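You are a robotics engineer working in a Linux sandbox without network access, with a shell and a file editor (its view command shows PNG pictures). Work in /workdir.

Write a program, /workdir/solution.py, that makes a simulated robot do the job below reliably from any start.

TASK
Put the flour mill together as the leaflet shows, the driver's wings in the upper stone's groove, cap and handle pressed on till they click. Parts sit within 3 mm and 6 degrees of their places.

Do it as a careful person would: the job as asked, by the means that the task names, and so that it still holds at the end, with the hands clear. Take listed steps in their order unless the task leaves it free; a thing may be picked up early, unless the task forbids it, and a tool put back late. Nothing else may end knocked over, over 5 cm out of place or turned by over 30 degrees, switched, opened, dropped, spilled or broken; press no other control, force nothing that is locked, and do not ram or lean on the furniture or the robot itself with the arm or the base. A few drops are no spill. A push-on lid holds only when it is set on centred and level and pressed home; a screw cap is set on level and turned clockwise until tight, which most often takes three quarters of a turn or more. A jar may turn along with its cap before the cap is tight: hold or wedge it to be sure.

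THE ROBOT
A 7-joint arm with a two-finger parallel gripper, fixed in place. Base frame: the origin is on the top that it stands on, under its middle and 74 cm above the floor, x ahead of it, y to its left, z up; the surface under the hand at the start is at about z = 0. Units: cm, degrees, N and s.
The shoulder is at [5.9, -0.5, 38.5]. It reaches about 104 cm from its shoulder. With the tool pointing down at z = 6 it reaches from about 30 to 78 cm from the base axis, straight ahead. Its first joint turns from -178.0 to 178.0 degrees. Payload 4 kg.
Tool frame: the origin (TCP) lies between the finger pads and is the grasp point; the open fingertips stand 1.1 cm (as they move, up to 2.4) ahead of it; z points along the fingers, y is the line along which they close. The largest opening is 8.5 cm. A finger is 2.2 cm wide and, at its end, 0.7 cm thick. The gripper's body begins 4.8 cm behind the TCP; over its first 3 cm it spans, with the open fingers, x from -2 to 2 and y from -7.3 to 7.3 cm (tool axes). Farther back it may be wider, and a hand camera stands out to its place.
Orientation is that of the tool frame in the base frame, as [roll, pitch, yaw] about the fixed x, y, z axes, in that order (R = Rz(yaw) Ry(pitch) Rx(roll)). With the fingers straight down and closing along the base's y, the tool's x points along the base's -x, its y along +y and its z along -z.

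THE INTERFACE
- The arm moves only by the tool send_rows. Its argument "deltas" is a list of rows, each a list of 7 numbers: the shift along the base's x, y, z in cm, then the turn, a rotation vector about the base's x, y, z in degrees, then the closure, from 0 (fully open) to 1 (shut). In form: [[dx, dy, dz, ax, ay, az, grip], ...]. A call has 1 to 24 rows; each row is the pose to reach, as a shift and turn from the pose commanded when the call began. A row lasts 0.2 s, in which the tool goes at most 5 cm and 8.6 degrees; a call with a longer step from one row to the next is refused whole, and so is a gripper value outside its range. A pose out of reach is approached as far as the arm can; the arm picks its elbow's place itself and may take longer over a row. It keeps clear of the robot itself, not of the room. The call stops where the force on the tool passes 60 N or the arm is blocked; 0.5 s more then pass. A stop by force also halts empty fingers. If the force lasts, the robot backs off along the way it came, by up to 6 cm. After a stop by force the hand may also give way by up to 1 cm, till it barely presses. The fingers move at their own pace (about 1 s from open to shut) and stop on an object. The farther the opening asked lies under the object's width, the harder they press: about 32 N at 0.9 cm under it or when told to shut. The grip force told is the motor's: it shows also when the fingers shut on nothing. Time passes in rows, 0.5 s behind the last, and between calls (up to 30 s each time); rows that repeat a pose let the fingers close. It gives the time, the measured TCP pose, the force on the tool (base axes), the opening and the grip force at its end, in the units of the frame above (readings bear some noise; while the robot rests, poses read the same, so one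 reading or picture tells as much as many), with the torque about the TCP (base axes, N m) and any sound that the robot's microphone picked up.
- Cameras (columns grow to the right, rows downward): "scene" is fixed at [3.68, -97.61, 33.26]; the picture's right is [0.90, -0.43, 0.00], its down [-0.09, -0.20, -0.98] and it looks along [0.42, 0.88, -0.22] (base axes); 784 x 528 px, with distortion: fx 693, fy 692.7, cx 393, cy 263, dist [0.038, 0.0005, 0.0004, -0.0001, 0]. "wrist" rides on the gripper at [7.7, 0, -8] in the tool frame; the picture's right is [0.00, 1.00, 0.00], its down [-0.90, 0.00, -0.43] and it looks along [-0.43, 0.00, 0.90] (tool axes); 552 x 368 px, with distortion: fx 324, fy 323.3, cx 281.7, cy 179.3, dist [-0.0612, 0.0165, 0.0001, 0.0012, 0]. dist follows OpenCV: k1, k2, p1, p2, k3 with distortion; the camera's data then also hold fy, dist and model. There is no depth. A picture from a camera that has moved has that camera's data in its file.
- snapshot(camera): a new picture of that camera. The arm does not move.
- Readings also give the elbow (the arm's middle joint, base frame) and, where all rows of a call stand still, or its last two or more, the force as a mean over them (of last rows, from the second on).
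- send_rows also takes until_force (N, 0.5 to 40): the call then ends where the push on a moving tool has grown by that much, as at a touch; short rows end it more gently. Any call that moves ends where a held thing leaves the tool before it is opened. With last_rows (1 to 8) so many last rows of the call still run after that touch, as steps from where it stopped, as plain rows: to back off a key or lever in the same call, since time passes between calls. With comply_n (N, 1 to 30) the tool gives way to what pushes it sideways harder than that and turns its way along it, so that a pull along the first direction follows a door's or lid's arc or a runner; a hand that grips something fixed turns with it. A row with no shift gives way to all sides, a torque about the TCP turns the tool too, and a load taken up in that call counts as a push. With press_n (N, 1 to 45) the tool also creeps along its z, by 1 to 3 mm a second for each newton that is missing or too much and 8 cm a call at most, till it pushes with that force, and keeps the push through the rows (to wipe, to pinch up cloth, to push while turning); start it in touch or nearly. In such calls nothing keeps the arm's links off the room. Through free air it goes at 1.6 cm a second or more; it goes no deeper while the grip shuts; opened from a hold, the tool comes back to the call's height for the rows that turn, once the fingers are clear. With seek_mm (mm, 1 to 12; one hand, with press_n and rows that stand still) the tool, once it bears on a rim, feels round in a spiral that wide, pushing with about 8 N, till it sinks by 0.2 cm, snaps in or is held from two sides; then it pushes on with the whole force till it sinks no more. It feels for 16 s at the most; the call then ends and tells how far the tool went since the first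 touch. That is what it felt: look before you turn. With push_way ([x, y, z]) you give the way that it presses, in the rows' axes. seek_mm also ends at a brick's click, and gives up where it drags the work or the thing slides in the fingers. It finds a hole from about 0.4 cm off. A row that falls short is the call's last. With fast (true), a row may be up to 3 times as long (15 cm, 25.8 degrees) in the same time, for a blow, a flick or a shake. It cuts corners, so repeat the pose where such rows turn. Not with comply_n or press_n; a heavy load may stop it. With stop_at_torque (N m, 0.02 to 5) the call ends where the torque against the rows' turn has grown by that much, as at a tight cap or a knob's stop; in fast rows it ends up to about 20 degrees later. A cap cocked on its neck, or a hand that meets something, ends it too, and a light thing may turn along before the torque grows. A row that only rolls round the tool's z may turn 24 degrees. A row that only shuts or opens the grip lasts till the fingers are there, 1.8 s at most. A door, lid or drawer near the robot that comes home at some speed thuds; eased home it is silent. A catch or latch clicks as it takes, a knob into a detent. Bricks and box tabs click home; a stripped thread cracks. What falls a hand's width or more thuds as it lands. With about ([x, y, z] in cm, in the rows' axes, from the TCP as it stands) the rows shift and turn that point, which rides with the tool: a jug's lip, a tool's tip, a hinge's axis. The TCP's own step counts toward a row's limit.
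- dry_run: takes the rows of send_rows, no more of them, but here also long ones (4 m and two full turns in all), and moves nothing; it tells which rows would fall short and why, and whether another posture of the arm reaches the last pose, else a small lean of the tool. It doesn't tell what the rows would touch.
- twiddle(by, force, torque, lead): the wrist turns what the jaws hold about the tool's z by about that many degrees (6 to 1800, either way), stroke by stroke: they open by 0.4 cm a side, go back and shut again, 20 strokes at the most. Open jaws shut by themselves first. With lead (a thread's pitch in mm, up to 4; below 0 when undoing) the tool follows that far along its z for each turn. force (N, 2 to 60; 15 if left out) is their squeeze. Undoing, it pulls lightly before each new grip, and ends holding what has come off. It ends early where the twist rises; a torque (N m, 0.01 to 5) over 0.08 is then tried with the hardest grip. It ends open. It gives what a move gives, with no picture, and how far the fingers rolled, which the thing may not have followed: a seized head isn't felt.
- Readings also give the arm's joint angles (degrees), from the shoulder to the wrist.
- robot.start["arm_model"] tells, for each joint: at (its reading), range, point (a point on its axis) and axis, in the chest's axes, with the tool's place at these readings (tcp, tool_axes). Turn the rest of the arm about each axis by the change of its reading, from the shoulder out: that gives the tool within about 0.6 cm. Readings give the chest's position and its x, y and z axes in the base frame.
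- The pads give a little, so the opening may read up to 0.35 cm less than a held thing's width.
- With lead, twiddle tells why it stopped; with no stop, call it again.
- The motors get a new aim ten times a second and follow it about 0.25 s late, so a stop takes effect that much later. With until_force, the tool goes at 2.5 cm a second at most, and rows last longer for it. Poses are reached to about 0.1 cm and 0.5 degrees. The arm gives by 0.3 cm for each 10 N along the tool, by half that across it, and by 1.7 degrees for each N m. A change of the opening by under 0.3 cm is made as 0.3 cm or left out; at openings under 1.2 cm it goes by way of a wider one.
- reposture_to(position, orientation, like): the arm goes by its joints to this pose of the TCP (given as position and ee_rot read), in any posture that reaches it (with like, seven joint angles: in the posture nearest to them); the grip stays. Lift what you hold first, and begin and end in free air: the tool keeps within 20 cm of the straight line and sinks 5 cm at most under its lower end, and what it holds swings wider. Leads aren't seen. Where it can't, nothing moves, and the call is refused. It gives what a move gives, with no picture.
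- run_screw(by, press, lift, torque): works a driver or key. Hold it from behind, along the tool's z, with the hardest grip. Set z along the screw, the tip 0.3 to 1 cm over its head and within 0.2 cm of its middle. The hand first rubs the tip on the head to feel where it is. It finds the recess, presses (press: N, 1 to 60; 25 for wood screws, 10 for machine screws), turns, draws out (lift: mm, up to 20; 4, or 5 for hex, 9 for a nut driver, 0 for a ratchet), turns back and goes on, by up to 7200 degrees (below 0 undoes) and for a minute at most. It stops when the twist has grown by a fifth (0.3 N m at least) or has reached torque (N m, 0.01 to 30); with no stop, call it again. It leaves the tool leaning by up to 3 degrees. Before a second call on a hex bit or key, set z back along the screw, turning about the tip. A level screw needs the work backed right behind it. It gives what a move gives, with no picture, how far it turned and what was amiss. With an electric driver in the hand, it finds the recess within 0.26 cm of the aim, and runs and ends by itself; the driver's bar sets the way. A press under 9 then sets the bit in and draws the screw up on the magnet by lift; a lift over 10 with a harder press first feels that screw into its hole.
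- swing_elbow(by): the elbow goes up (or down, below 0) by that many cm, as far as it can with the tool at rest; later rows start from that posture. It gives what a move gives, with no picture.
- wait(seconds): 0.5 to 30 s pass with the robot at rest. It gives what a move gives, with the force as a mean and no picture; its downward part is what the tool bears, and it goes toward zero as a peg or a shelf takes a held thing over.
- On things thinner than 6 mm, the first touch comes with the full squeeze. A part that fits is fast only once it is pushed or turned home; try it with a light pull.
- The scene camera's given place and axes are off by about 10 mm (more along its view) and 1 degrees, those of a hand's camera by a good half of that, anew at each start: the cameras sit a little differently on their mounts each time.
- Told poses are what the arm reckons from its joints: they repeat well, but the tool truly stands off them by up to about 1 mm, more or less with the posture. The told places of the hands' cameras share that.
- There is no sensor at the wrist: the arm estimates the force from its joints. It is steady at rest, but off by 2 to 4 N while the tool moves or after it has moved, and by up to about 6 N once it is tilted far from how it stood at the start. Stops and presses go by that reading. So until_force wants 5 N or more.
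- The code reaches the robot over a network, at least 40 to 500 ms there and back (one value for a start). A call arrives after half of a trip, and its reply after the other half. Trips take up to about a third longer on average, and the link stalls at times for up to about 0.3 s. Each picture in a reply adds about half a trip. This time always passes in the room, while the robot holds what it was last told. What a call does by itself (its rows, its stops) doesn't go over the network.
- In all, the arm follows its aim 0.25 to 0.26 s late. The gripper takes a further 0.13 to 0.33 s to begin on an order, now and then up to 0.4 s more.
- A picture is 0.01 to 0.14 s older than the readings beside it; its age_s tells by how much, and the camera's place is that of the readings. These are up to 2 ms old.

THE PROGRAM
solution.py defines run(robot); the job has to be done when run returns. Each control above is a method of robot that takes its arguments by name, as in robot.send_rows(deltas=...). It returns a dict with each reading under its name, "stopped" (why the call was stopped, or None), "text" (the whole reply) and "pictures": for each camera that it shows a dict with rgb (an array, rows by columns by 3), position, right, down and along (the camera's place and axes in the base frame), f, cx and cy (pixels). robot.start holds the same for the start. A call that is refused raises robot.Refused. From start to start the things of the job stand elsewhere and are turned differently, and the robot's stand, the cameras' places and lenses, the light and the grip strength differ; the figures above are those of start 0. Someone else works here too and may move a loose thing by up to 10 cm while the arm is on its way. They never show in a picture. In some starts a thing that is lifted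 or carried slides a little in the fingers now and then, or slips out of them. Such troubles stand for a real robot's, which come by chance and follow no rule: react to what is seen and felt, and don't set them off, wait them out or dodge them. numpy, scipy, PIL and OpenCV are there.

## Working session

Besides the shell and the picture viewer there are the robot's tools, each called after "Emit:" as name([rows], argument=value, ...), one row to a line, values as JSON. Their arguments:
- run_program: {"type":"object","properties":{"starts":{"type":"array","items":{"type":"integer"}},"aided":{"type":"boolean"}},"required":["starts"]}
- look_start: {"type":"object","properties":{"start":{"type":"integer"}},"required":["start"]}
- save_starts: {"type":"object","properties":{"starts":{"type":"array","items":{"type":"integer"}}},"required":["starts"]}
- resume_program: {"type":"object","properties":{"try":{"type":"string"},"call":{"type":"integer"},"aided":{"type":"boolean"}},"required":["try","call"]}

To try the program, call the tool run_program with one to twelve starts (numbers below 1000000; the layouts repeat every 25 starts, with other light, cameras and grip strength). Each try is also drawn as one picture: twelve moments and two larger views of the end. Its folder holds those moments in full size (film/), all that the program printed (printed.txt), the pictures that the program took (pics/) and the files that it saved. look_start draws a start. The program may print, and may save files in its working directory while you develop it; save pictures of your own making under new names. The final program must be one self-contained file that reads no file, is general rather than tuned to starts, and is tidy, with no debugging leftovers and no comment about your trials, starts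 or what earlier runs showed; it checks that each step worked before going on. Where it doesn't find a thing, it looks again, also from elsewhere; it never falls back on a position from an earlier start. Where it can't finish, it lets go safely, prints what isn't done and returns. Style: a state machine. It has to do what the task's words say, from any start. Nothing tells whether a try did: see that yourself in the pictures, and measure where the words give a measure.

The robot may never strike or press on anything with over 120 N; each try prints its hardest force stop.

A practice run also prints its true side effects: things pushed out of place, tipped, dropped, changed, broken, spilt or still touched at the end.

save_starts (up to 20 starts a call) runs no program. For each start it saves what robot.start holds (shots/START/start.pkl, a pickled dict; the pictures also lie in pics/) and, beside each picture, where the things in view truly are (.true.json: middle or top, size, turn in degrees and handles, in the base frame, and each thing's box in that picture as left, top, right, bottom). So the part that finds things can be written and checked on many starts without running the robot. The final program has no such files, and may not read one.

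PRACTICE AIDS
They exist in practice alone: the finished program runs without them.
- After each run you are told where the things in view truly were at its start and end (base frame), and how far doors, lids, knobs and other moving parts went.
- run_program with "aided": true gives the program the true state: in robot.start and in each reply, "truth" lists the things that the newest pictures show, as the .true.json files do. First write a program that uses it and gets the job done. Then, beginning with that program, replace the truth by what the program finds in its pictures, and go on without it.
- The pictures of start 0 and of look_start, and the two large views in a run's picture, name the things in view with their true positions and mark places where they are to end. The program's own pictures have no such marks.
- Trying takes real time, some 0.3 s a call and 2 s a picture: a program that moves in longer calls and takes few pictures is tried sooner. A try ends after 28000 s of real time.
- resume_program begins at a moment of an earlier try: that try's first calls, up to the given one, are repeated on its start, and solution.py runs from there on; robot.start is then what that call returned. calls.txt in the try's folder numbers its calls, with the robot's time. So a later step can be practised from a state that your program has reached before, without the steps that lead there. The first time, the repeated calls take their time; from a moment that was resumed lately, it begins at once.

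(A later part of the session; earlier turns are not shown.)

```bash
cd /workdir && cat src/g_find.py src/h_world.py
```

```text
# ----------------------------------------------------------------------------
# Finding things in pictures
# ----------------------------------------------------------------------------

PLAN = np.stack(np.meshgrid(np.arange(-40.0, 121), np.arange(-100.0, 101), indexing="ij"), -1)
SQUARES = PLAN.reshape(-1, 2)
STILL = np.zeros((1, 3))
FOUND, SURE = 0.36, 0.47


def score_of(guess):
    return guess[0]


def leading(guesses, count):
    return sorted(guesses, key=score_of, reverse=True)[:count]


def lattice(reach, step, axes=(X, Y)):
    """Shifts within a disc."""
    ticks = np.arange(-(reach // step), reach // step + 1) * step
    return np.array([a * axes[0] + b * axes[1] for a in ticks for b in ticks if math.hypot(a, b) <= reach + 1e-6])


def likeness(shape, at, views, moves=STILL, slack=0.0):
    """From 0 to 1, for each shift of the pose: how well the views bear out the shape's edges and colours."""
    total, count = np.zeros(len(moves)), 0.3
    for view in views:
        scale = view.scale(apply(at, shape.middle))
        points, ways, faces, contour = outline(shape, at, view, max(3.0, scale * shape.radius / 11))
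        if len(points) < 6:
            continue
        pixels, normals = across(view, points, ways)
        inward = view.pixels(points + 0.05 * unit(apply(at, shape.centres[faces]) - points)) - pixels
        inward = normals * np.sign((inward * normals).sum(1))[:, None]
        drift = view.pixels(points[:, None] + np.eye(3) * 0.5) - view.pixels(points[:, None] - np.eye(3) * 0.5)
        moved = pixels + np.tensordot(moves, drift, (1, 1))
        bearing = np.round(np.arctan2(normals[:, 1], normals[:, 0]) * BEARINGS / math.pi).astype(int) % BEARINGS
        blur = max(1.0, 0.6 * slack * scale)
        edge = np.maximum.reduce([view.read(view.edges, moved + inward * k, bearing)
                                  for k in np.linspace(-blur, blur, 3 if blur < 2.5 else 5)])
        stuff = shape.stuff[faces]
        deep = 1.6 + blur + 0.15 * scale * (shape.stuff[0] == COIL)
        colour = (view.read(view.materials, moved + inward * deep, stuff)
                  - view.read(view.materials, moved - inward * deep, stuff) * contour)
        weights = np.bincount(stuff)[stuff] ** -0.5
        shown = view.open_to(apply(at, shape.specks)).mean()
        total += shown * np.where(stuff == MIRROR, edge * 0.8, (edge + colour) / 2) @ weights / weights.sum()
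        count += shown
    return total / count


def stays(shape, at, views, reach, least):
    """Whether the views bear out a pose, and none beside it clearly better."""
    moves = np.r_[lattice(0.25, 0.2), lattice(reach, max(0.2, reach / 25))]
    scores = likeness(shape, at, views, moves)
    return scores[np.linalg.norm(moves, axis=1) < 0.3].max() >= max(least, scores.max() - 0.08)


def plan_map(stuff, heights, views):
    """For each square of the plan, how like a material it looks at its height."""
    points = np.c_[SQUARES, np.zeros(len(SQUARES)) + heights]
    total, count = np.zeros(len(points)), np.full(len(points), 0.2)
    for view in views:
        seen = view.open_to(points)
        total[seen] += view.read(view.materials, view.pixels(points[seen]), stuff)
        count[seen] += 1
    return (total / count).reshape(PLAN.shape[:2])


def table_top(views):
    """For each square of the plan, how far inside the table's edge it lies, as far as the views show."""
    wooden = cv2.morphologyEx((plan_map(TIMBER, 0, views) > 0.6).astype(np.uint8), cv2.MORPH_OPEN, np.ones((5, 5)))
    _, labels, sizes, _ = cv2.connectedComponentsWithStats(wooden)
    top = np.zeros_like(wooden)
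    if len(sizes) > 1:
        largest = labels == 1 + sizes[1:, cv2.CC_STAT_AREA].argmax()
        cv2.fillConvexPoly(top, cv2.convexHull(cv2.findNonZero(largest.astype(np.uint8))), 1)
    return cv2.distanceTransform(top, cv2.DIST_L2, 3)


def likely_spots(part, amount, free, allowed, count):
    """The places on the plan round which the amount of a part's material lies as it would round the part."""
    shape = part.shape
    size = math.ceil(shape.radius + 3)
    distance = np.hypot(*np.mgrid[-size:size + 1, -size:size + 1])
    radii = np.linalg.norm(part.sprawl[:, :2], axis=1)
    body = np.exp(-(distance[..., None] - radii) ** 2).sum(-1) / np.maximum(distance, 1)
    around = distance <= size
    amount = cv2.morphologyEx(amount, cv2.MORPH_TOPHAT, (distance <= size - 1).astype(np.uint8)) * free
    patch = cv2.filter2D(amount, -1, body / body.sum() - around / around.sum()) * allowed
    spots = []
    while len(spots) < count and patch.max() > 0.01:
        spots.append(SQUARES[patch.argmax()])
        patch[np.linalg.norm(PLAN - spots[-1], axis=2) < max(3.0, 0.7 * shape.radius)] = 0
    return spots


def clearest(views, shape, at, count):
    """The views that show the most of a shape, and largest."""
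    points = apply(at, shape.specks)
    worth = [view.open_to(points).mean() ** 2 / np.linalg.norm(view.eye - points.mean(0)) for view in views]
    return [views[k] for k in np.argsort(worth)[::-1][:count] if worth[k] > 0]


def search(part, spots, views, floor, reach, propped=False):
    """The best match for a part that lies near one of the spots, or is propped there: its merit and pose."""
    shape = part.shape
    coarse = max(1.0, shape.radius / 7)

    def best_shift(at, near, moves):
        scores = likeness(shape, at, near, moves, 0.3 * coarse)
        return scores.max(), pose(moves[scores.argmax()]) @ at, near

    def best_fit(guesses):
        fitted = [(settle(shape, at, near, 0.45 * coarse), near) for _, at, near in leading(guesses, 8) if near]
        return max([(0.0, None)] + [(merit(shape, at, near, floor), at) for at, near in fitted], key=score_of)

    moves, lying = lattice(reach, 0.45 * coarse), []
    for spot in spots:
        site = shift(*spot, floor(np.array([spot]), 0.0)[0])
        near = clearest(views, shape, site @ part.rests[0], 4 if shape.radius < 15 else 7)
        for rest in part.rests:
            span = part.period if abs(rest[2, 2]) > 0.99 else 360
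            yaws = np.linspace(0, span, max(1, round(span / min(30, 70 * coarse / shape.radius))), False)
            lying += [best_shift(site @ turn(z=yaw) @ rest, near, moves) for yaw in yaws]
    best = best_fit(lying)
    if not propped or best[0] > SURE:
        return best
    moves = np.vstack([lattice(0.6 + 0.3 * shape.radius, 0.45) + Z * up for up in np.arange(-1.0, 2.6, 0.6)])
    leaning = []
    for (_, at, near), tip in product(leading(lying, 6), lattice(3.2, 1.0) * min(20.0, 70 / shape.radius)):
        tipped = nudged(at, np.r_[0, 0, 0, tip], apply(at, shape.middle))
        low, was = (apply(each, shape.corners)[:, 2].min() for each in (tipped, at))
        leaning.append(best_shift(raised(tipped, was - low), near, moves))
    other = best_fit(leaning)
    return other if other[0] > best[0] + 0.03 else best


def merit(shape, at, views, floor):
    """The likeness, less something for a pose that is unusual, or that floats or sinks into the floor."""
    points = apply(at, shape.cloud)
    sunk, floating = (floor(points, -0.4) - points[:, 2]).max(), (points[:, 2] - floor(points, 0.4)).min()
    amiss = min(max(sunk - 0.25, floating - 0.25, 0), 1) if shape.radius < 10 else 0
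    return likeness(shape, at, views)[0] - 0.15 * amiss - 0.02 * (at[2, 2] < 0.7) - 0.02 * (at[2, 2] < -0.5)


def narrowing(doubt, view, point):
    """The spreads, in pixels, by which to draw in a pose that is in doubt by some cm."""
    widest = max(2.0, doubt * view.scale(point))
    return np.geomspace(widest, 1.0, 5 + int(widest))


def settle(shape, at, views, doubt):
    """Fits a thing that lies loose, and may be tipped over a board's edge."""
    tips = 10 if shape.radius < 10 else 0.3
    belief = leeway((2, 2, 0.5), (tips, tips, 15))
    return fit(shape, at, views, belief, narrowing(doubt, views[0], at[:3, 3]))[0]


def polish(shape, at, views, floor):
    """Tries the fit again from poses near by, and stands the thing level if that fits as well."""
    tip = min(15.0, 35 / shape.radius)
    at = best_turn(shape, at, views, 12, shape.middle)
    steps = np.diag([0, 0, 0.4, tip, tip, 0])[2:5]
    steps = np.vstack([np.zeros(6), steps, -steps])
    tries = [settle(shape, nudged(at, step, apply(at, shape.middle)), views, 0.15) for step in steps]
    score, at = max(((merit(shape, at, views, floor), at) for at in tries), key=score_of)
    if angle(at[:3, 2], Z) < tip:
        level = nudged(at, np.r_[0, 0, 0, rotvec(swing(at[:3, 2], Z))], apply(at, shape.middle))
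        level = fit(shape, level, views, leeway((1, 1, 0.15), (0.02, 0.02, 10)), (2, 1.5, 1, 1))[0]
        under = floor(apply(level, shape.cloud), 0.0)
        borne = under.mean() > 0.6 * under.max() or not under.any()
        if merit(shape, level, views, floor) > score - 0.04 * borne:
            at = level
    return score, at


def groove_darkness(at, views):
    """How much darker the runner stone looks in its groove than beside it."""
    radii, sides = np.r_[np.linspace(2.1, 4.8, 15), np.linspace(-4.8, -2.1, 15)], np.linspace(-0.75, 0.75, 16)
    points = apply(at, [[(x, y, STONE) for y in sides] for x in radii])
    signs, total = np.where(np.abs(sides) > 0.46, 1 / 6, -1 / 10), 0.0
    for view in views:
        seen = view.open_to(points.reshape(-1, 3)).reshape(points.shape[:2]).all(1)
        total += (np.log(sample(view.tones, view.pixels(points))[..., 0] + 8) @ signs)[seen].sum()
    return total / (len(radii) * len(views))


def best_turn(shape, at, views, span, about=STILL[0]):
    """The pose, turned about its own axis by up to span degrees to where it matches best."""
    def match(yaw):
        turned = nudged(at, np.r_[0, 0, 0, at[:3, 2] * yaw], apply(at, about))
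        score = groove_darkness(turned, views) if shape.stuff[0] == SANDSTONE else likeness(shape, turned, views)[0]
        return score - 0.015 * abs(yaw) / span, turned

    return max(map(match, np.linspace(-span, span, 13)), key=score_of)[1]


def find_held(part, at, grip, views):
    """The pose of a part that was at a pose between the pads, and may have slid down or swung."""
    shape, tool, pinched = part.shape, views[-1].tool, apply(at, grip.centre)
    hub = grip.centre - grip.tool[:3, 1] * (grip.centre @ grip.tool[:3, 1])
    down = -way_up(tool)
    aside = np.cross(down, tool[:3, 1])
    moves, guesses = lattice(0.3, 0.1, (aside, down / 2)), []
    slender = 0.25 if shape.stuff[0] == MIRROR else 1.0
    lever = np.cross(apply(at, shape.cloud.mean(0)) - pinched, -Z) @ tool[:3, 1]

    def oddity(guess):
        step = change(at @ pose(grip.centre), guess @ pose(grip.centre))
        return (0.25 * abs(step[:3] @ aside) + 0.08 * min(abs(step[:3] @ down) / 0.4, 1)
                + 0.002 * abs(step[3:] @ tool[:3, 1]))

    for drop, swung in product(np.arange(0, 2.6, 0.3), range(6 if abs(lever) > 0.8 else 1)):
        tipped = tool[:3, 1] * np.sign(lever) * swung * min(6.0, 20 / shape.radius)
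        guess = nudged(at, np.r_[down * drop, tipped], pinched)
        scores = likeness(shape, guess, views, moves, 0.08) - 0.25 * np.abs(moves @ aside)
        guesses.append((scores.max() - oddity(guess), pose(moves[scores.argmax()]) @ guess))
    tries, belief = [], leeway((0.06, 0.04, 0.06), slender, tool)
    for guess in [at, guesses[0][1]] + [guess for _, guess in leading(guesses[1:], 3)]:
        guess = fit(shape, guess, views, belief, narrowing(0.15, views[-1], pinched), hub)[0]
        if part.period:
            guess = fit(shape, best_turn(shape, guess, views, 6, hub), views, belief, (2, 1.5, 1, 1), hub)[0]
        tries.append((likeness(shape, guess, views)[0] - oddity(guess), guess))
    return max(tries, key=score_of)[1]


# ----------------------------------------------------------------------------
# What is known to be where, and how much room that leaves the hand
# ----------------------------------------------------------------------------

class World:
    def __init__(self):
        self.shapes = {name: part.shape for name, part in PARTS.items()}
        self.shapes.update(stand=ROBOT_STAND, socket=SOCKET, peg=PEG)
        self.at = {"stand": np.eye(4)}
        self.boards = []
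        self.table = np.zeros(PLAN.shape[:2])
        self.unseen_below = 27.0
        self.pile = DECK
        self.wall = (X, math.inf)

    def things(self, *without):
        return [(self.shapes[name], at) for name, at in self.at.items() if name not in without]

    def cloud(self, *without):
        return np.vstack([apply(at, shape.cloud) for shape, at in self.things(*without)])

    def floor(self, points, margin=0.0):
        """The height of the table or board under each point."""
        height = np.zeros(len(points))
        for board in self.boards:
            local = (points[:, :2] - board[:2, 3]) @ board[:2, :2]
            height[(np.abs(local) < np.array([14, 15]) + margin).all(1)] = BOARD
        return height

    def ledge(self, points, margin=0.0):
        """The height of the floor, or of the mill, on which a loose thing would lie at each point."""
        height = self.floor(points, margin)
        if "housing" in self.at:
            local = (points[:, :2] - self.at["housing"][:2, 3]) @ self.at["housing"][:2, :2]
            height[(np.abs(local + (0, 1.25)) < np.array([8.5, 8.25]) + margin).all(1)] = DECK
            height[np.linalg.norm(local, axis=1) < 5 + margin] = self.pile
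        return height

    def ground_of(self, name):
        """The heights on which a thing may lie, as a function like ledge."""
        return self.ledge if self.shapes[name].radius < 10 else lambda points, margin: np.zeros(len(points))

    def height_over_floor(self, points):
        return (points[:, 2] - np.maximum(self.floor(points, 0.4), self.unseen_below)).min()

    def free_plan(self, *without):
        """For each square of the plan, how far it is from the things."""
        free = np.ones(PLAN.shape[:2], np.uint8)
        for shape, at in self.things(*without):
            squares = np.round(apply(at, shape.corners)[:, 1::-1] - PLAN[0, 0, ::-1]).astype(np.int32)
            cv2.fillConvexPoly(free, cv2.convexHull(squares), 0)
        return cv2.distanceTransform(free, cv2.DIST_L2, 3)

    def gap(self, frame, boxes, cloud):
        """How near boxes that ride with a frame come to the floor or to a cloud of points."""
        corners, (facing, wall) = apply(frame, corners_of(boxes)), self.wall
        return min(cloud_gap(frame, boxes, cloud), self.height_over_floor(corners), wall - (corners @ facing).max())

    def room(self, tool, opening, cloud, held=None):
        """The least gap that the hand, and a thing held at a pose in the tool's frame, leave."""
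        facing, wall = self.wall
        gaps = [self.gap(tool, finger_boxes(opening), cloud), self.gap(tool, BODY_BOXES, cloud) - 0.2,
                wall - elbow_for(tool) @ facing - 9.0]
        if held:
            shape, in_hand = held
            gaps.append(self.gap(tool @ in_hand, shape.bounds, cloud))
        return min(gaps)
```

```bash
cd /workdir && cat src/i_plan.py src/f_kin.py
```

```text
# ----------------------------------------------------------------------------
# Planning grips, viewpoints and routes
# ----------------------------------------------------------------------------

Grip = namedtuple("Grip", "cost tool width centre")
Hold = namedtuple("Hold", "cost at tool opening")
NO_HOLD = Hold(math.inf, None, None, None)
REGRIP = 7.0


@lru_cache(None)
def grips_of(part):
    """The ways to hold a part. Each tool pose is in the part's frame."""
    grips = []
    for frame, width, cost, tilts, depths in part.pinches:
        for tilt, side in product(tilts, (0, 180)):
            for depth, shallow in depths:
                tool = frame @ turn(y=tilt) @ turn(z=side) @ DOWN @ shift(z=depth - fingertip(width))
                hand = np.r_[finger_boxes(width + 0.6), BODY_BOXES]
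                if cloud_gap(tool, hand, part.shape.cloud) > 0.02:
                    grips.append(Grip(cost + shallow, tool, width, frame[:3, 3]))
    return grips


def kinship(grip, other):
    """1 for much the same grip, a half for the same with the hand turned round, else 0."""
    along, across = (angle(grip.tool[:3, axis], other.tool[:3, axis]) for axis in (2, 1))
    return (along < 15) * ((across < 15) + 0.5 * (across > 165))


def effort(tool):
    tilt = angle(tool[:3, 2], -Z)
    return math.inf if tilt > 72 else strain(tool) + (tilt / 40) ** 2


def way_up(tool):
    """Upward, in the plane of the pads."""
    return unit(Z - tool[:3, 1] * tool[2, 1])


def best_hold(world, part, grip, poses, cloud, rise):
    """The best way to use a grip on a part at one of several poses, coming and going from above."""
    best = NO_HOLD
    for cost, k in sorted((effort(at @ grip.tool), k) for k, at in enumerate(poses)):
        if cost >= best.cost:
            break
        at, tool = poses[k], poses[k] @ grip.tool
        above = [pose(way_up(tool) * height) @ tool for height in np.arange(0, rise + 2, 2.0)]
        shut = world.room(tool, grip.width, cloud)
        if shut < 0.05 or abs(tool[2, 1]) > 0.7 or math.isinf(strain(above[-1])):
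            continue
        around = np.vstack([cloud, apply(at, part.shape.cloud)])
        for slack in (2.0, 1.3, 0.8):
            opening, gap = min(grip.width + slack, FULL_OPENING), shut
            for stage in above:
                gap = min(gap, world.room(stage, opening, around)) if gap >= 0.05 else gap
            total = cost + (max(0.6 - gap, 0) / 0.28) ** 2
            if gap >= 0.05 and total < best.cost:
                best = Hold(total, at, tool, opening)
            if gap >= 0.6:
                break
    return best


class Site:
    """A place where a part lies or is to be put. Its holds are worked out as they are asked for."""

    def __init__(self, world, part, at, cloud, rise=5.0):
        self.world, self.part, self.at, self.rise = world, part, at, rise
        self.cloud = cloud[np.linalg.norm(cloud - at[:3, 3], axis=1) < 48]
        self.poses = [at @ same for same in part.turns]
        self.holds = {}
        self.least = np.array([min(effort(p @ grip.tool) for p in self.poses) for grip in grips_of(part)])

    def hold(self, k):
        if k not in self.holds:
            self.holds[k] = best_hold(self.world, self.part, grips_of(self.part)[k], self.poses, self.cloud, self.rise)
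        return self.holds[k]


def best_move(source, target, shunned=(), limit=math.inf):
    """The cheapest grip that serves at both sites: its cost, the grip and the two holds."""
    grips = grips_of(source.part)
    extra = np.array([grip.cost + sum(2.0 * kinship(grip, old) for old in shunned) for grip in grips])
    least = source.least + target.least + extra
    best = (limit, None, None, None)
    for k in np.argsort(least):
        if least[k] >= best[0]:
            break
        if source.hold(k).cost + target.least[k] + extra[k] < best[0]:
            total = source.hold(k).cost + target.hold(k).cost + extra[k]
            if total < best[0]:
                best = (total, grips[k], source.hold(k), target.hold(k))
    return best


def parking_place(world, name, without):
    """A clear, flat place within easy reach for a part to be set down."""
    size, arms = PARTS[name].shape.radius + 1.5, SQUARES - SHOULDER_AT[:2]
    level = world.floor(SQUARES, size) == world.floor(SQUARES, -size)
    free = np.minimum(world.free_plan(*without), world.table).ravel()
    awkward = (0.4 * np.abs(np.linalg.norm(arms, axis=1) - 48)
               + 0.3 * np.maximum(np.abs(np.degrees(np.arctan2(arms[:, 1], arms[:, 0]))) - 55, 0))
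    worth = (np.minimum(free, size + 8) - awkward - 0.15 * np.linalg.norm(SQUARES - world.at[name][:2, 3], axis=1)
             - 99 * (free < size) - 99 * ~level)
    spot = SQUARES[worth.argmax()]
    return shift(*spot, world.floor(spot[None])[0])


def parking_sites(world, name, place, cloud, rests):
    """Sites at a place: in the rests given, and in the one that the part is in now."""
    part, at = PARTS[name], world.at[name]
    present = max(part.rests, key=lambda rest: max((rest @ same)[2, :3] @ at[2, :3] for same in part.turns))
    return [Site(world, part, place @ turn(z=yaw) @ rest, cloud)
            for rest in rests + [present] * all(rest is not present for rest in rests)
            for yaw in range(0, 360 if abs(rest[2, 2]) < 0.9 else part.period or 1, 45)]


def regrip_stops(world, name, target, cloud):
    """Sites where a part can be set down on its way, each with the cost of going on from there to the target."""
    part, place = PARTS[name], parking_place(world, name, [name])
    steady = [rest for rest in part.rests[:3] if rest[2, 2] > -0.5]
    stops = [stop for stop in parking_sites(world, name, place, cloud, steady)
             if name != "spindle" or stop.at[2, 2] < 0.5]
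    onward = [best_move(stop, target)[0] + REGRIP for stop in stops]
    for k, lean in product(range(len(stops)), part.leans):
        if stops[k].at[2, 2] > 0.9:
            stops.append(Site(world, part, stops[k].at @ inverse(part.rests[0]) @ lean, cloud))
            onward.append(onward[k])
    for k in 2 * [k for k, cost in enumerate(onward) if cost > 2 * REGRIP + 4]:
        for j in np.argsort(onward)[:24]:
            after = onward[j] + REGRIP
            if after < onward[k]:
                onward[k] = best_move(stops[k], stops[j], (), onward[k] - after)[0] + after
    return sorted(zip(onward, stops), key=score_of)


def plan_move(world, name, seat, rise, shunned):
    """The next move of a part toward its seat, by way of regrips if need be: grip, holds, and if it parks."""
    part, cloud = PARTS[name], world.cloud(name)
    source, target = Site(world, part, world.at[name], cloud), Site(world, part, seat, cloud, rise)
    cost, *move = best_move(source, target, shunned)
    parks = False
    if cost > REGRIP + 4:
        for onward, stop in regrip_stops(world, name, target, cloud):
            if onward < cost:
                first, *option = best_move(source, stop, shunned, cost - onward)
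                if option[0] is not None:
                    cost, move, parks = first + onward, option, True
    return None if math.isinf(cost) else (*move, parks)


def plan_aside(world, name):
    """A move that takes a part out of the way, in the form that plan_move gives."""
    cloud = world.cloud(name)
    source = Site(world, PARTS[name], world.at[name], cloud)
    stops = parking_sites(world, name, parking_place(world, name, []), cloud, [])
    cost, *move = min((best_move(source, stop) for stop in stops), key=score_of)
    return None if math.isinf(cost) else (*move, True)


def viewpoints(mount, target, distance, slant, others, spin):
    """Tool poses that aim the camera at a target, best first: at ease, at the slant, and unlike the other eyes."""
    options = []
    for lean, out, roll in product(range(-45, 46, 15), range(-60, 46, 15), range(-135, 136, 15)):
        if math.hypot(lean, out) <= 62:
            tool = turn(z=heading(target - SHOULDER_AT)) @ turn(lean, out) @ turn(z=roll) @ DOWN
            camera = tool @ mount
            tool[:3, 3] = target - camera[:3, 3] - camera[:3, 2] * distance
            alike = sum(max(0.0, 1 - angle(camera[:3, 2], target - eye) / 42) for eye in others)
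            cost = (strain(tool) + ((angle(camera[:3, 2], -Z) - slant) / 15) ** 2 + 5 * alike
                    + abs(roll - spin) / 250 + (math.hypot(lean, out) / 30) ** 2)
            if cost < 12:
                options.append((cost, tool))
    return sorted(options, key=lambda option: option[0])


def leg(a, b, bulge=0.0, pace=1.5, begin=0.0, piece=1.0):
    """Poses along a piece of the way from one stance to another, starting and ending gently."""
    span = b - a
    length = math.hypot(math.radians(span[0]) * max(a[1], b[1]), abs(span[1]) + 2 * abs(bulge), span[2])
    turning = np.linalg.norm(span[3:5]) + abs(span[5]) + abs(span[0])
    count = math.ceil(1.6 * piece * max(length / pace, turning / min(7.0, 4 * pace)))
    shares = begin + piece * (1 - np.cos(np.arange(1, count + 1) * math.pi / max(count, 1))) / 2
    return [within_reach(from_stance(a + span * s + np.array([0, bulge * math.sin(math.pi * s), 0, 0, 0, 0])))
            for s in shares]


def route(world, a, b, opening, cloud, held):
    """The lowest clear way between two stances: up, over and down, as (from, to, bulge) legs. None if there is none."""
    def clear(poses, need):
        return all(passable(tool) and world.room(tool, opening, cloud, held) >= need(tool)
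                   for tool in poses[::4] + poses[2::4] + poses[1::2])

    first, last = within_reach(from_stance(a)), within_reach(from_stance(b))
    gaps = [min(world.room(tool, opening, cloud, held) - 0.15, 0.8) for tool in (first, last)]

    def in_passing(tool):
        grown = (gap + 0.25 * np.linalg.norm(tool[:3, 3] - end[:3, 3]) for gap, end in zip(gaps, (first, last)))
        return min(2.0, *grown)

    if clear(leg(a, b), in_passing):
        return [(a, b, 0.0)]
    for height in np.arange(min(a[2], b[2]) + 3, 58, 3.0):
        up, over = a.copy(), b.copy()
        up[2], over[2] = max(a[2], height), max(b[2], height)
        for bulge in (0.0, 7.0, -7.0):
            if (clear(leg(up, over, bulge), in_passing) and clear(leg(a, up), lambda tool: gaps[0])
                    and clear(leg(over, b), lambda tool: gaps[1])):
                return [(a, up, 0.0), (up, over, bulge), (over, b, 0.0)]
    return None


# ----------------------------------------------------------------------------
# The arm's reach and the hand's bulk
# ----------------------------------------------------------------------------

SHOULDER_AT = np.array([6.0, 0.0, 38.48])
UPPER_ARM, FOREARM, WRIST_TO_TCP = 42.08, 31.44, 30.95
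FARTHEST, NEAREST = 73.0, 25.2
FULL_OPENING = 8.52
DOWN = np.diag([1.0, -1.0, -1.0, 1.0])


def joints_for(tool):
    """The joint angles with the elbow up, or None out of reach."""
    wrist = tool[:3, 3] - WRIST_TO_TCP * tool[:3, 2] - SHOULDER_AT
    span = math.sqrt(wrist @ wrist)
    if not NEAREST - 0.3 < span < FARTHEST + 0.2:
        return None
    elbow = math.acos((span ** 2 - UPPER_ARM ** 2 - FOREARM ** 2) / (2 * UPPER_ARM * FOREARM))
    lean = (math.atan2(math.hypot(wrist[0], wrist[1]), wrist[2])
            - math.atan2(FOREARM * math.sin(elbow), UPPER_ARM + FOREARM * math.cos(elbow)))
    base = heading(wrist)
    m = (turn(y=-math.degrees(lean + elbow)) @ turn(z=-base) @ tool)[:3, :3] * (-1, -1, 1)
    return np.array([base, math.degrees(lean), 0.0, math.degrees(elbow), -heading(m[:, 2]),
                     angle(m[:, 2], Z), -heading((-m[2, 0], m[2, 1]))])


def elbow_for(tool):
    q = joints_for(tool)
    return SHOULDER_AT if q is None else SHOULDER_AT + apply(turn(z=q[0]) @ turn(y=q[1]), Z * UPPER_ARM)


def passable(tool):
    q = joints_for(tool)
    return q is not None and abs(q[0]) < 88 and abs(q[4]) < 125 and 5 < q[5] < 118


def strain(tool):
    """How near the pose is to the arm's limits: 0 at ease, infinite beyond them."""
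    q = joints_for(tool)
    if q is None or abs(q[0]) > 82 or abs(q[4]) > 115 or not 10 < q[5] < 114 or abs(q[6]) > 168:
        return math.inf
    over = ((abs(q[0]) - 60) / 20, (28 - q[3]) / 15, (q[3] - 135) / 10, (abs(q[4]) - 70) / 40, (26 - q[5]) / 9,
            (q[5] - 102) / 12, (abs(q[6]) - 125) / 35)
    return sum(max(v, 0) ** 2 for v in over)


def stance(tool):
    """A pose as its bearing, radius and height, the tool's tilt about the radial and side axes, and its spin."""
    arm = tool[:3, 3] - SHOULDER_AT
    local = turn(z=-heading(arm)) @ tool
    tilt = swing(-Z, local[:3, 2])
    return np.r_[heading(arm), math.hypot(*arm[:2]), tool[2, 3], rotvec(tilt)[:2],
                 heading((inverse(tilt) @ local)[:3, 0])]


def from_stance(s):
    return shift(*SHOULDER_AT[:2]) @ turn(z=s[0]) @ shift(s[1], 0, s[2]) @ turn(s[3], s[4]) @ turn(z=s[5]) @ DOWN


def within_reach(tool):
    """The pose, leant about the TCP just as far as the wrist needs to get there."""
    arm = tool[:3, 3] - SHOULDER_AT
    span = np.linalg.norm(arm - WRIST_TO_TCP * tool[:3, 2])
    allowed = min(max(span, NEAREST), FARTHEST)
    if allowed == span:
        return tool
    far = np.linalg.norm(arm)
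    wanted = math.acos(np.clip((far ** 2 + WRIST_TO_TCP ** 2 - allowed ** 2) / (2 * far * WRIST_TO_TCP), -1, 1))
    by = unit(np.cross(tool[:3, 2], arm)) * (angle(tool[:3, 2], arm) - math.degrees(wanted))
    return nudged(tool, np.r_[0, 0, 0, by])


def fingertip(opening):
    """How far the fingertips stand ahead of the TCP."""
    return math.sqrt(5.715 ** 2 - (0.5 * opening - 0.6) ** 2) - 3.29


@lru_cache(256)
def finger_boxes(opening):
    """The moving part of the hand, as (low, high) corners in the tool's frame."""
    inner, tip = opening / 2, fingertip(opening)
    one = np.array([[(-1.1, inner, tip - 1.3), (1.1, inner + 0.75, tip)],
                    [(-1.1, inner, tip - 3.75), (1.1, inner + 1.3, tip - 1.3)],
                    [(-1.9, inner, tip - 5.5), (1.9, inner + 3.1, tip - 3.75)],
                    [(-1.95, inner * 0.6, -6.5), (1.95, min(inner + 2.6, 5.5), max(tip - 5.5, -4.8))],
                    [(-1.25, inner, -5.9), (1.25, min(inner + 4.2, 7.4), max(tip - 5.5, -4.8))]])
    other = one.copy()
    other[:, :, 1] = -one[:, ::-1, 1]
    return np.r_[one, other]


BODY_BOXES = np.array([[(-1.15, -3.8, -7.0), (1.15, 3.8, -4.85)],
                       [(-1.25, -7.4, -9.5), (1.25, 7.4, -5.85)],
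                       [(-2.0, -4.5, -9.5), (2.0, 4.5, -6.2)],
                       [(-3.8, -4.3, -26.0), (3.8, 4.3, -7.0)],
                       [(3.5, -1.7, -12.0), (10.2, 1.7, -6.0)],
                       [(-5.9, -2.2, -11.5), (-3.0, 2.2, -6.0)],
                       [(3.0, -5.0, -17.0), (8.6, 5.0, -10.8)],
                       [(-5.5, -6.0, -36.5), (5.5, 6.0, -22.0)]])
BOX_CORNERS = np.array([(i, j, k) for i in (0, 1) for j in (0, 1) for k in (0, 1)])


def corners_of(boxes):
    return np.where(BOX_CORNERS, boxes[:, None, 1], boxes[:, None, 0]).reshape(-1, 3)


def cloud_gap(frame, boxes, cloud, most=3.0):
    """How near boxes that ride with a frame come to a cloud of points; below zero where they take one in."""
    local = (cloud - frame[:3, 3]) @ frame[:3, :3]
    for axis in (2, 0, 1):
        along = local[:, axis]
        local = local[(along > boxes[:, 0, axis].min() - most) & (along < boxes[:, 1, axis].max() + most)]
    x, y, z = (np.maximum(boxes[:, 0, axis, None] - along, along - boxes[:, 1, axis, None])
               for axis, along in enumerate(local.T))
    inside = np.maximum(np.maximum(x, y), z).min(initial=most)
    if inside <= 0:
        return inside
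    return math.sqrt((np.maximum(x, 0) ** 2 + np.maximum(y, 0) ** 2 + np.maximum(z, 0) ** 2).min(initial=most ** 2))


def hand_shape(opening):
    boxes = finger_boxes(opening)
    parts = [box(*b.T, IRON) for b in boxes[[0, 1, 2, 5, 6, 7]] + np.array([[-0.06], [0.06]])]
    return sum(parts[1:], parts[0])
```

```bash
cd /workdir && cat src/c_parts.py src/e_fit.py; cat dev/build.sh dev/final.sh dev/sm.sh dev/lg.sh dev/off.py
```

```text
# ----------------------------------------------------------------------------
# The kit. Each part's origin is on its axis, at its foot, as it sits in the mill.
# The mill's frame: origin under the bush, x to the right, the drawer at -y.
# ----------------------------------------------------------------------------

WOOD, OAK, PINE, TIMBER, STEEL, MIRROR, COIL, IRON, SHADE, COPPER, BRASS, GRANITE, SANDSTONE, PAPER = range(14)
PRINT = 0.01

DECK, BUSH_TOP, FRONT, SILL = 6.2, 7.0, -9.5, 0.7
STONE, GROOVE = 2.2, 0.6
SPINDLE_LENGTH, SHOULDER = 15.6, 14.35
PIN_AT, PIN_TOP = 8.2, 2.9
BOARD = 1.0


def housing_shape():
    bush = lathe([(0.75, DECK), (1.7, DECK), (1.7, 6.58), (1.4, BUSH_TOP), (0.75, BUSH_TOP)], STEEL)
    return (box(both(17), (FRONT, 7), (SILL, DECK), OAK) + box(both(17), (FRONT, 7), (0, SILL), SHADE) + bush
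            + box(both(2.8), (-5.2, -4.2), (DECK, DECK + PRINT), SHADE)
            + box(both(5.65), (FRONT - PRINT, FRONT), (SILL, 4.25), SHADE))


def stone_shape(stuff):
    return lathe([(1.8, 0), (5, 0), (5, STONE), (1.8, STONE)], stuff, 48)


def runner_shape():
    stone = stone_shape(SANDSTONE)
    for ring in stone.corners.reshape(4, 48, 3):
        wall = math.asin(0.45 / ring[0, 0])
        half = np.r_[-0.98 * wall, 0.98 * wall, np.linspace(wall, math.pi - wall, 22)]
        ring[:, :2] = ring[0, 0] * np.c_[np.r_[np.cos(half), -np.cos(half)], np.r_[np.sin(half), -np.sin(half)]]
        ring[[0, 1, 24, 25], 2] = min(ring[0, 2], STONE - GROOVE)
    stone.stuff.reshape(4, 48)[2, [47, 0, 1, 23, 24, 25]] = SHADE
    stone.marks &= (stone.stuff[stone.sides] != SHADE).any(1)
    return stone.moved(np.eye(4))


def spindle_shape():
    return (lathe([(0, 0), (0.3, 0), (0.47, 0.3), (0.47, 5.6), (0, 5.6)], MIRROR, 16)
            + box(both(0.87), both(0.87), (5.6, SHOULDER), MIRROR)
            + lathe([(0, SHOULDER), (0.35, SHOULDER), (0.35, 15.37), (0.22, SPINDLE_LENGTH), (0, SPINDLE_LENGTH)],
                    STEEL, 16))


def driver_shape():
    return (disc(1.18, 0, 2.4, IRON) + box(both(7.2), both(0.79), (0.2, 0.8), IRON)
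            + box(both(0.93), both(0.93), (2.4, 2.4 + PRINT), MIRROR))


def hopper_shape():
    return lathe([(4.9, 0), (5.1, 0), (5.1, 0.6), (5.85, 0.6), (5.85, 0.8), (2.5, 0.81), (5, 3.3), (5, 4.6),
                  (4.7, 4.6), (4.7, 3.32), (1.98, 0.78), (1.98, 0.6), (4.9, 0.6)], COPPER, 40)


def bar_shape():
    foot = box((5.33, 5.7), both(1.75), (0, 0.7), IRON)
    return (box(both(11.4), both(2.2), (0.7, 1.7), IRON) + disc(0.71, 1.7, 1.7 + PRINT, MIRROR)
            + foot + foot.moved(turn(z=180)))


def crank_shape():
    pin = lathe([(0, 0.8), (0.39, 0.8), (0.39, 2.6), (0.26, PIN_TOP), (0, PIN_TOP)], STEEL, 16)
    return (disc(1.17, 0, 1.58, STEEL) + box((0.6, 9.2), both(1.55), (0, 0.8), STEEL) + pin.moved(shift(PIN_AT))
            + box(both(0.93), both(0.93), (1.58, 1.58 + PRINT), MIRROR))


def drawer_shape():
    walls = sweep([(1, -1), (1, 1), (-1, 1), (-1, -1)],
                  [(0, 0), (1, 0), (1, 3.17), (0.5, 3.17), (0.5, 0.4), (0, 0.4)], WOOD)
    side, inner = np.sign(walls.corners[:, :2]), np.abs(walls.corners[:, :1]) < 1
    walls.corners[:, :2] = side * (np.array([2.8, 3.9]) - inner * np.where(side < 0, [0.38, PRINT], 0.38))
    knob = lathe([(0, 0.56), (0.48, 0.56), (0.48, 1.3), (0.88, 1.3), (0.88, 2.1), (0.7, 2.3), (0, 2.3)], IRON, 20)
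    return (walls.moved(shift(y=3.9)) + box(both(6.6), (-0.56, 0), (0, 3.68), WOOD)
            + knob.moved(shift(z=2) @ turn(x=90)))


def cap_shape():
    return lathe([(0, 0), (1.09, 0), (1.09, 1.35), (0.99, 1.66), (0.57, 2), (0, 2)], BRASS, plain=(2, 3, 4))


def handle_shape():
    return lathe([(0, 0), (1, 0), (1.1, 2.12), (1.3, 3.4), (1.2, 4.2), (0.74, 4.6), (0, 4.6)], WOOD, plain=(2, 3, 4, 5))


def leaflet_shape():
    sheet = box(both(42), (0, 0.3), (0, 30.2), PAPER).moved(shift(0, -9.4, 0.4) @ turn(x=-30))
    return sheet + box(both(42), both(19.3), (0, 0.3), PAPER)


# A place for the pads, which close along the frame's y. The hand may tilt about that line, and its fingertips
# pass the frame's origin by one of the depths; the shallower, the less safe, and so the dearer.
DEPTHS = ((2.0, 0.0), (1.6, 0.2), (1.25, 0.6), (0.95, 1.2), (0.65, 2.0), (0.35, 3.2))
Pinch = namedtuple("Pinch", "frame width cost tilts depths", defaults=(0.0, range(-180, 180, 10), DEPTHS))


def pinches(centre, width, abouts=(0,), cost=0.0):
    """Level pinches through a centre, turned about the part's axis."""
    return [Pinch(turn(z=about) @ pose(centre), width, cost + abs(about) / 100) for about in abouts]


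def end_to_end(length):
    return [Pinch(shift(z=length / 2) @ turn(x=90), length, 2.5, (0,), ((0.8, 0.0), (0.45, 1.0)))]


def stone_pinches(abouts):
    """One finger goes into the stone's eye: straight, or for a far reach with a corner first, away from the groove."""
    found, depths = pinches((0, 3.21, 1.8), 3.58, abouts), ((1.5, 1.5), (1.2, 2.2), (0.9, 3.5))
    for tilt, (depth, cost), about, sign in product(range(25, 61, 5), depths, abouts, (1, -1)):
        sin, cos = math.sin(math.radians(tilt)), math.cos(math.radians(tilt))
        chord = depth * sin / cos + min(2.2 * cos, depth * cos / sin)
        if chord < 3.0 and abs(about) <= 60:
            wall = math.sqrt(1.8 ** 2 - chord ** 2 / 4)
            tip = shift(sign * (depth * sin / cos - chord / 2 + 1.1 * cos), (5 + wall) / 2, STONE - depth + 1.1 * sin)
            found.append(Pinch(turn(z=about) @ tip, 5 - wall, cost, (-sign * tilt,), ((0.0, 0.0),)))
    return found


class Part:
    """A thing's shape, the turn after which it looks the same (0: round), the rolls at which it can lie,
    the places to hold it by, and the rolls from which it tips back onto its foot."""

    def __init__(self, shape, period, rolls=(0,), pinches=(), leans=()):
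        self.shape, self.period, self.pinches = shape, period, pinches
        self.turns = [turn(z=yaw) for yaw in range(0, 360, period or 15)]
        self.rests, self.leans = [self.lying(roll) for roll in rolls], [self.lying(roll) for roll in leans]
        self.sprawl = max((apply(rest, shape.scatter(200)) for rest in self.rests), key=lambda p: np.var(p[:, :2]))

    def lying(self, roll):
        rolled = turn(*np.atleast_1d(roll)) @ pose(-self.shape.middle)
        return shift(z=-apply(rolled, self.shape.corners)[:, 2].min()) @ rolled


ASKEW, UPRIGHT, ENDWISE = range(-45, 46, 15), turn(x=90), turn(z=90)
PARTS = {
    "housing": Part(housing_shape(), 360),
    "bed stone": Part(stone_shape(GRANITE), 0, (0,), stone_pinches((0,))),
    "runner stone": Part(runner_shape(), 180, (0,), stone_pinches(range(-90, 90, 15))),
    "spindle": Part(spindle_shape(), 90, (0, 90), pinches((0, 0, 12.6), 0.87) + pinches((0, 0, 9), 0.87, cost=1)),
    "driver": Part(driver_shape(), 180, (0, 90, 180),
                   pinches((0, 0, 2.1), 2.36, ASKEW)
                   + [Pinch(shift(0, y, 1.2) @ UPRIGHT, 2.4, 2.0) for y in (-0.5, 0.5)]
                   + [Pinch(shift(z=0.5) @ ENDWISE, 7.2, 2.0), Pinch(shift(z=1.7) @ ENDWISE, 2.36, 2.0)]),
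    "spring": Part(lathe([(0.82, 0), (1, 0), (1, 3.17), (0.82, 3.17)], COIL, 24), 0, (0, 90),
                   pinches((0, 0, 2.7), 2.06) + pinches((0, 0, 0.5), 2.06, cost=0.5) + end_to_end(3.17)),
    "hoop": Part(lathe([(5.2, 0.2), (5.4, 0), (5.85, 0), (5.85, 5.4), (5.4, 5.4), (5.2, 5.2)], WOOD, 48), 0, (0, 90),
                 pinches((0, 5.47, 5.2), 0.74) + [Pinch(shift(0, 5.3, 2.7) @ UPRIGHT, 5.4, 2.0)]),
    "hopper": Part(hopper_shape(), 0, (0, 103, 180),
                   pinches((0, 4.78, 4.35), 0.44) + [Pinch(shift(0, 4.9, 2.3) @ UPRIGHT, 4.6, 2.0)]),
    "bar": Part(bar_shape(), 180, (0, 90, 180),
                [Pinch(shift(x, 0, 1.5), 2.2, x / 2) for x in (0, 2.5, 3.7)]
                + [Pinch(shift(2, y, 1.2) @ UPRIGHT, 1.0, 2.0) for y in (-0.6, 0.6)]),
    "crank": Part(crank_shape(), 360, (0, 90, -90, 140, -140),
                  pinches((0, 0, 1.2), 2.34, ASKEW) + pinches((2.9, 0, 0.7), 1.55, cost=1.5)
                  + [Pinch(shift(3.3, 0, 0.4) @ UPRIGHT, 0.8, 0.5), Pinch(shift(PIN_AT, 0, 1.9) @ ENDWISE, 0.78, 2.0),
                     Pinch(shift(z=1.3) @ ENDWISE, 2.34, 2.0)]
                  + [Pinch(shift(0, y, 0.79) @ UPRIGHT, 1.58, 1.5) for y in (-0.8, 0.8)], (48, -48)),
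    "cap": Part(cap_shape(), 0, (0, 90, 180),
                pinches((0, 0, 1.4), 2.18) + pinches((0, 0, 0.5), 2.18, cost=0.5) + end_to_end(2.0)),
    "handle": Part(handle_shape(), 0, (0, 85, 180),
                   pinches((0, 0, 3.7), 2.6) + pinches((0, 0, 1.2), 2.15, cost=1) + end_to_end(4.6)),
    "drawer": Part(drawer_shape(), 360, (0, (0, 90), (0, -90), -90, 180),
                   [Pinch(shift(0, 1.45, 2.2) @ ENDWISE, 5.6), Pinch(shift(0, 5.5, 1.6) @ ENDWISE, 5.6, 1.0),
                    Pinch(shift(0, 7.61, 2.9), 0.38, 2.0), Pinch(shift(0, 6.9, 1.58) @ UPRIGHT, 3.17, 2.0)]
                   + [Pinch(shift(x, 4, 2.9) @ ENDWISE, 0.38, 2.0) for x in (-2.61, 2.61)]),
    "board": Part(box(both(28), both(30), (0, BOARD), PINE), 180),
    "leaflet": Part(leaflet_shape(), 360),
}

# A board carries a socket, in which the spindle stands, and a peg.
SOCKET_AT = shift(6, 11, BOARD)
SOCKET = lathe([(0.6, 0), (1.3, 0), (1.3, 2.8), (0.6, 2.8)], MIRROR, 24)
PEG = disc(0.45, 0, 1.5, MIRROR).moved(shift(-2, -7))
ROBOT_STAND = (box(both(24), (-12, 22.5), (0, 10), IRON) + disc(4, 10, 80, IRON).moved(shift(-3, 17.5))
               + disc(7, 10, 45, IRON).moved(shift(2)))


def leeway(shifts, turns, axes=np.eye(3)):
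    """The weight of a belief that a pose is right to within these spreads along and about the axes."""
    frame = np.kron(np.eye(2), axes[:3, :3])
    return frame @ np.diag(np.r_[shifts * np.ones(3), turns * np.ones(3)] ** -2.0) @ frame.T


def evidence(shape, at, view, spread):
    """The edge points of a shape in a view: places, normals, pulls and weights."""
    points, ways, _, _ = outline(shape, at, view)
    if len(points) < 4:
        return None
    pixels, normals = across(view, points, ways)
    speckle = max(5, round(0.35 * view.scale(points[0]))) if shape.stuff[0] in (GRANITE, SANDSTONE, COIL) else 2
    pull, trust = pulls(view, pixels, normals, spread, speckle)
    return points, normals, pull, trust / (1 + (pull / spread) ** 2) / (spread * (1 + len(points) / 25))


def fit(shape, at, views, belief, spreads=(4, 3, 3, 2, 2, 1.5, 1.5, 1, 1), about=None, expected=None):
    """Draws a pose onto the edges in the views. Gives it, and the weight that the views gave it."""
    about = shape.middle if about is None else about
    expected = at if expected is None else expected
    for spread in spreads:
        centre = apply(at, about)
        seen, push = np.zeros((6, 6)), belief @ change(at @ pose(about), expected @ pose(about))
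        for view in views:
            found = evidence(shape, at, view, spread)
            if found:
                points, normals, pull, weight = found
                rows = slopes(view, points, normals, centre)
                seen += rows.T @ (rows * weight[:, None])
                push += rows.T @ (weight * pull * 1.3)
        at = nudged(at, np.linalg.solve(belief + seen, push), centre)
    return at, seen


def calibrate(things, views, mount, spreads):
    """Fits the camera's place on the hand together with upright things that it saw from several sides."""
    poses, first = [at for _, at in things], mount
    on_hand, standing = leeway(1.5, 1.5), leeway((5, 5, 0.02), (0.1, 0.1, 10))
    for spread in spreads:
        weights = block_diag(on_hand, *[standing] * len(poses))
        push = weights @ np.concatenate([change(mount, first)]
                                        + [change(now, at) for now, (_, at) in zip(poses, things)])
        for view in views:
            view.mounted(mount)
            for k, (shape, _) in enumerate(things):
                found = evidence(shape, poses[k], view, spread)
                if found:
                    points, normals, pull, weight = found
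                    rows = np.zeros((len(points), len(push)))
                    rows[:, :6] = -slopes(view, points, normals, view.eye) @ np.kron(np.eye(2), view.tool[:3, :3])
                    rows[:, 6 * k + 6:6 * k + 12] = slopes(view, points, normals, poses[k][:3, 3])
                    weights += rows.T @ (rows * weight[:, None])
                    push += rows.T @ (weight * pull * 1.3)
        steps = np.linalg.solve(weights, push).reshape(-1, 6)
        mount = nudged(mount, steps[0])
        poses = [nudged(at, step) for at, step in zip(poses, steps[1:])]
    return mount, poses
#!/bin/bash
# usage: build.sh LIMIT [RESUME-tuple] [extra file]
cd /workdir
{ cat src/[a-z]_*.py dev/rec.py; echo "LIMIT=${1:-99}"; echo "RESUME=${2:-None}"; [ -n "$3" ] && cat "$3"; } > solution.py
python dev/lint.py solution.py
#!/bin/bash
# builds the self-contained program into $1 (default solution.py)
cd /workdir; out=${1:-solution.py}
cat src/[a-z]_*.py | grep -v '#dbg$' > $out
python dev/lint.py $out x; grep -n 'dbg\|show(' $out; wc -l $out
#!/bin/bash
# usage: sm.sh RUN : setbacks and oddities per start
for d in $(ls -d /workdir/runs/$1* | sort -V); do
  f=$d/log.txt; echo "#### $(basename $d): $(tail -1 $d/printed.txt | cut -c1-50) | $(grep '\[time' $f | tail -1 | cut -c10-)"
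  awk '/^== /{st=$2; p=$0; sub(/^== [a-z_]* /,"",p)} /^!!/{sub(/!! setback /,""); print "  "p": "substr($0,1,70)} /\*\*\*/{print "  "substr($0,1,24)"... far from truth"} /^plan.*True$/{print "  "p": parks"} /descend/{n[p]++} /^== straighten/{print "  nudge "p} /^== put_back/{print "  put_back "p} END{s=""; for(k in n) if(n[k]>2) s=s" "k":"n[k]; if(s) print "  pecks"s}' $f | grep -v 'seek leaflet\|seek housing' | uniq -c | sed 's,^ *1 ,,' | head -14
done
#!/bin/bash
# usage: lg.sh RUN [pattern-from] : short log
f=/workdir/runs/$1/log.txt; [ -f $f ] || f=$(ls -d /workdir/runs/$1*|head -1)/log.txt
sed -n "/${2:-.}/,\$p" $f | grep -v '^  \[' | grep -v '^go' | grep -v '^== \(carry\|align\|release\|check\|pick\|plan\)' | sed 's/  */ /g; s/\[ /[/g; s/ \]/]/g' | cut -c1-170
import sys; sys.path.insert(0,'dev')
exec(open('dev/lib.py').read())
class R: pass
def state(run,n):
    ck=max(int(f[-8:-4]) for f in glob.glob(f'runs/{run}/ck*') if int(f[-8:-4])<n)
    return pickle.load(open(f'runs/{run}/ck{ck:04d}.pkl','rb'))
def V(run,n):
    st,d,w,a,T=state(run,n)
    D=pickle.load(open(f'runs/{run}/s{n:04d}.pkl','rb')); c=D['pictures']['wrist']; v=View(c,campose(c)@inverse(a['told_mount']),d['mount'],d['table']); v.hand=(hand_shape(D['grip_width']),v.tool); v.screens=[v.hand]; v.truth={t['name']:t for t in D.get('truth') or []}; return v
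def terr(name,at,v):
    t=v.truth.get(TN[name]); c=apply(at,PARTS[name].shape.middle)
    return 'no truth' if not t else f"{(c-t['centre']).round(2)} y{wrap(heading(at[:,0])-t['yaw'],PARTS[name].period or 1):.1f} tilt {angle(at[:3,2],Z):.1f}/{t['tilt']}"
def fixw(w):
    if 'fittings' in w['at']: f=w['at'].pop('fittings'); w['at'].update(socket=f,peg=f)
    return w
def world_of(run,n):
    st,d,w,a,T=state(run,n); W=World(); W.__dict__.update(fixw(w)); return W,d,T
def survey_of(run):
    fs=sorted(glob.glob(f'runs/{run}/ck*')); st,d,w,a,T=pickle.load(open(fs[1],'rb')); n1=int(fs[1][-8:-4]); vs=[]
    for f in sorted(glob.glob(f'runs/{run}/s0*.pkl')):
        if int(f[-8:-4])>n1: break
        D=pickle.load(open(f,'rb')); c=D['pictures']['wrist']; v=View(c,campose(c)@inverse(a['told_mount']),d['mount'],d['table']); v.hand=(hand_shape(D['grip_width']),v.tool); v.screens=[v.hand]; vs.append(v)
    W=World(); W.__dict__.update(fixw(w)); S=Scout.__new__(Scout); S.world=W; S.held=None; S.passed_over=(); S.mount=d['mount']; S.table=d['table']
    class F: truth=T; log=sys.stdout; n=0
    REC[0]=F; return S,vs,T
```

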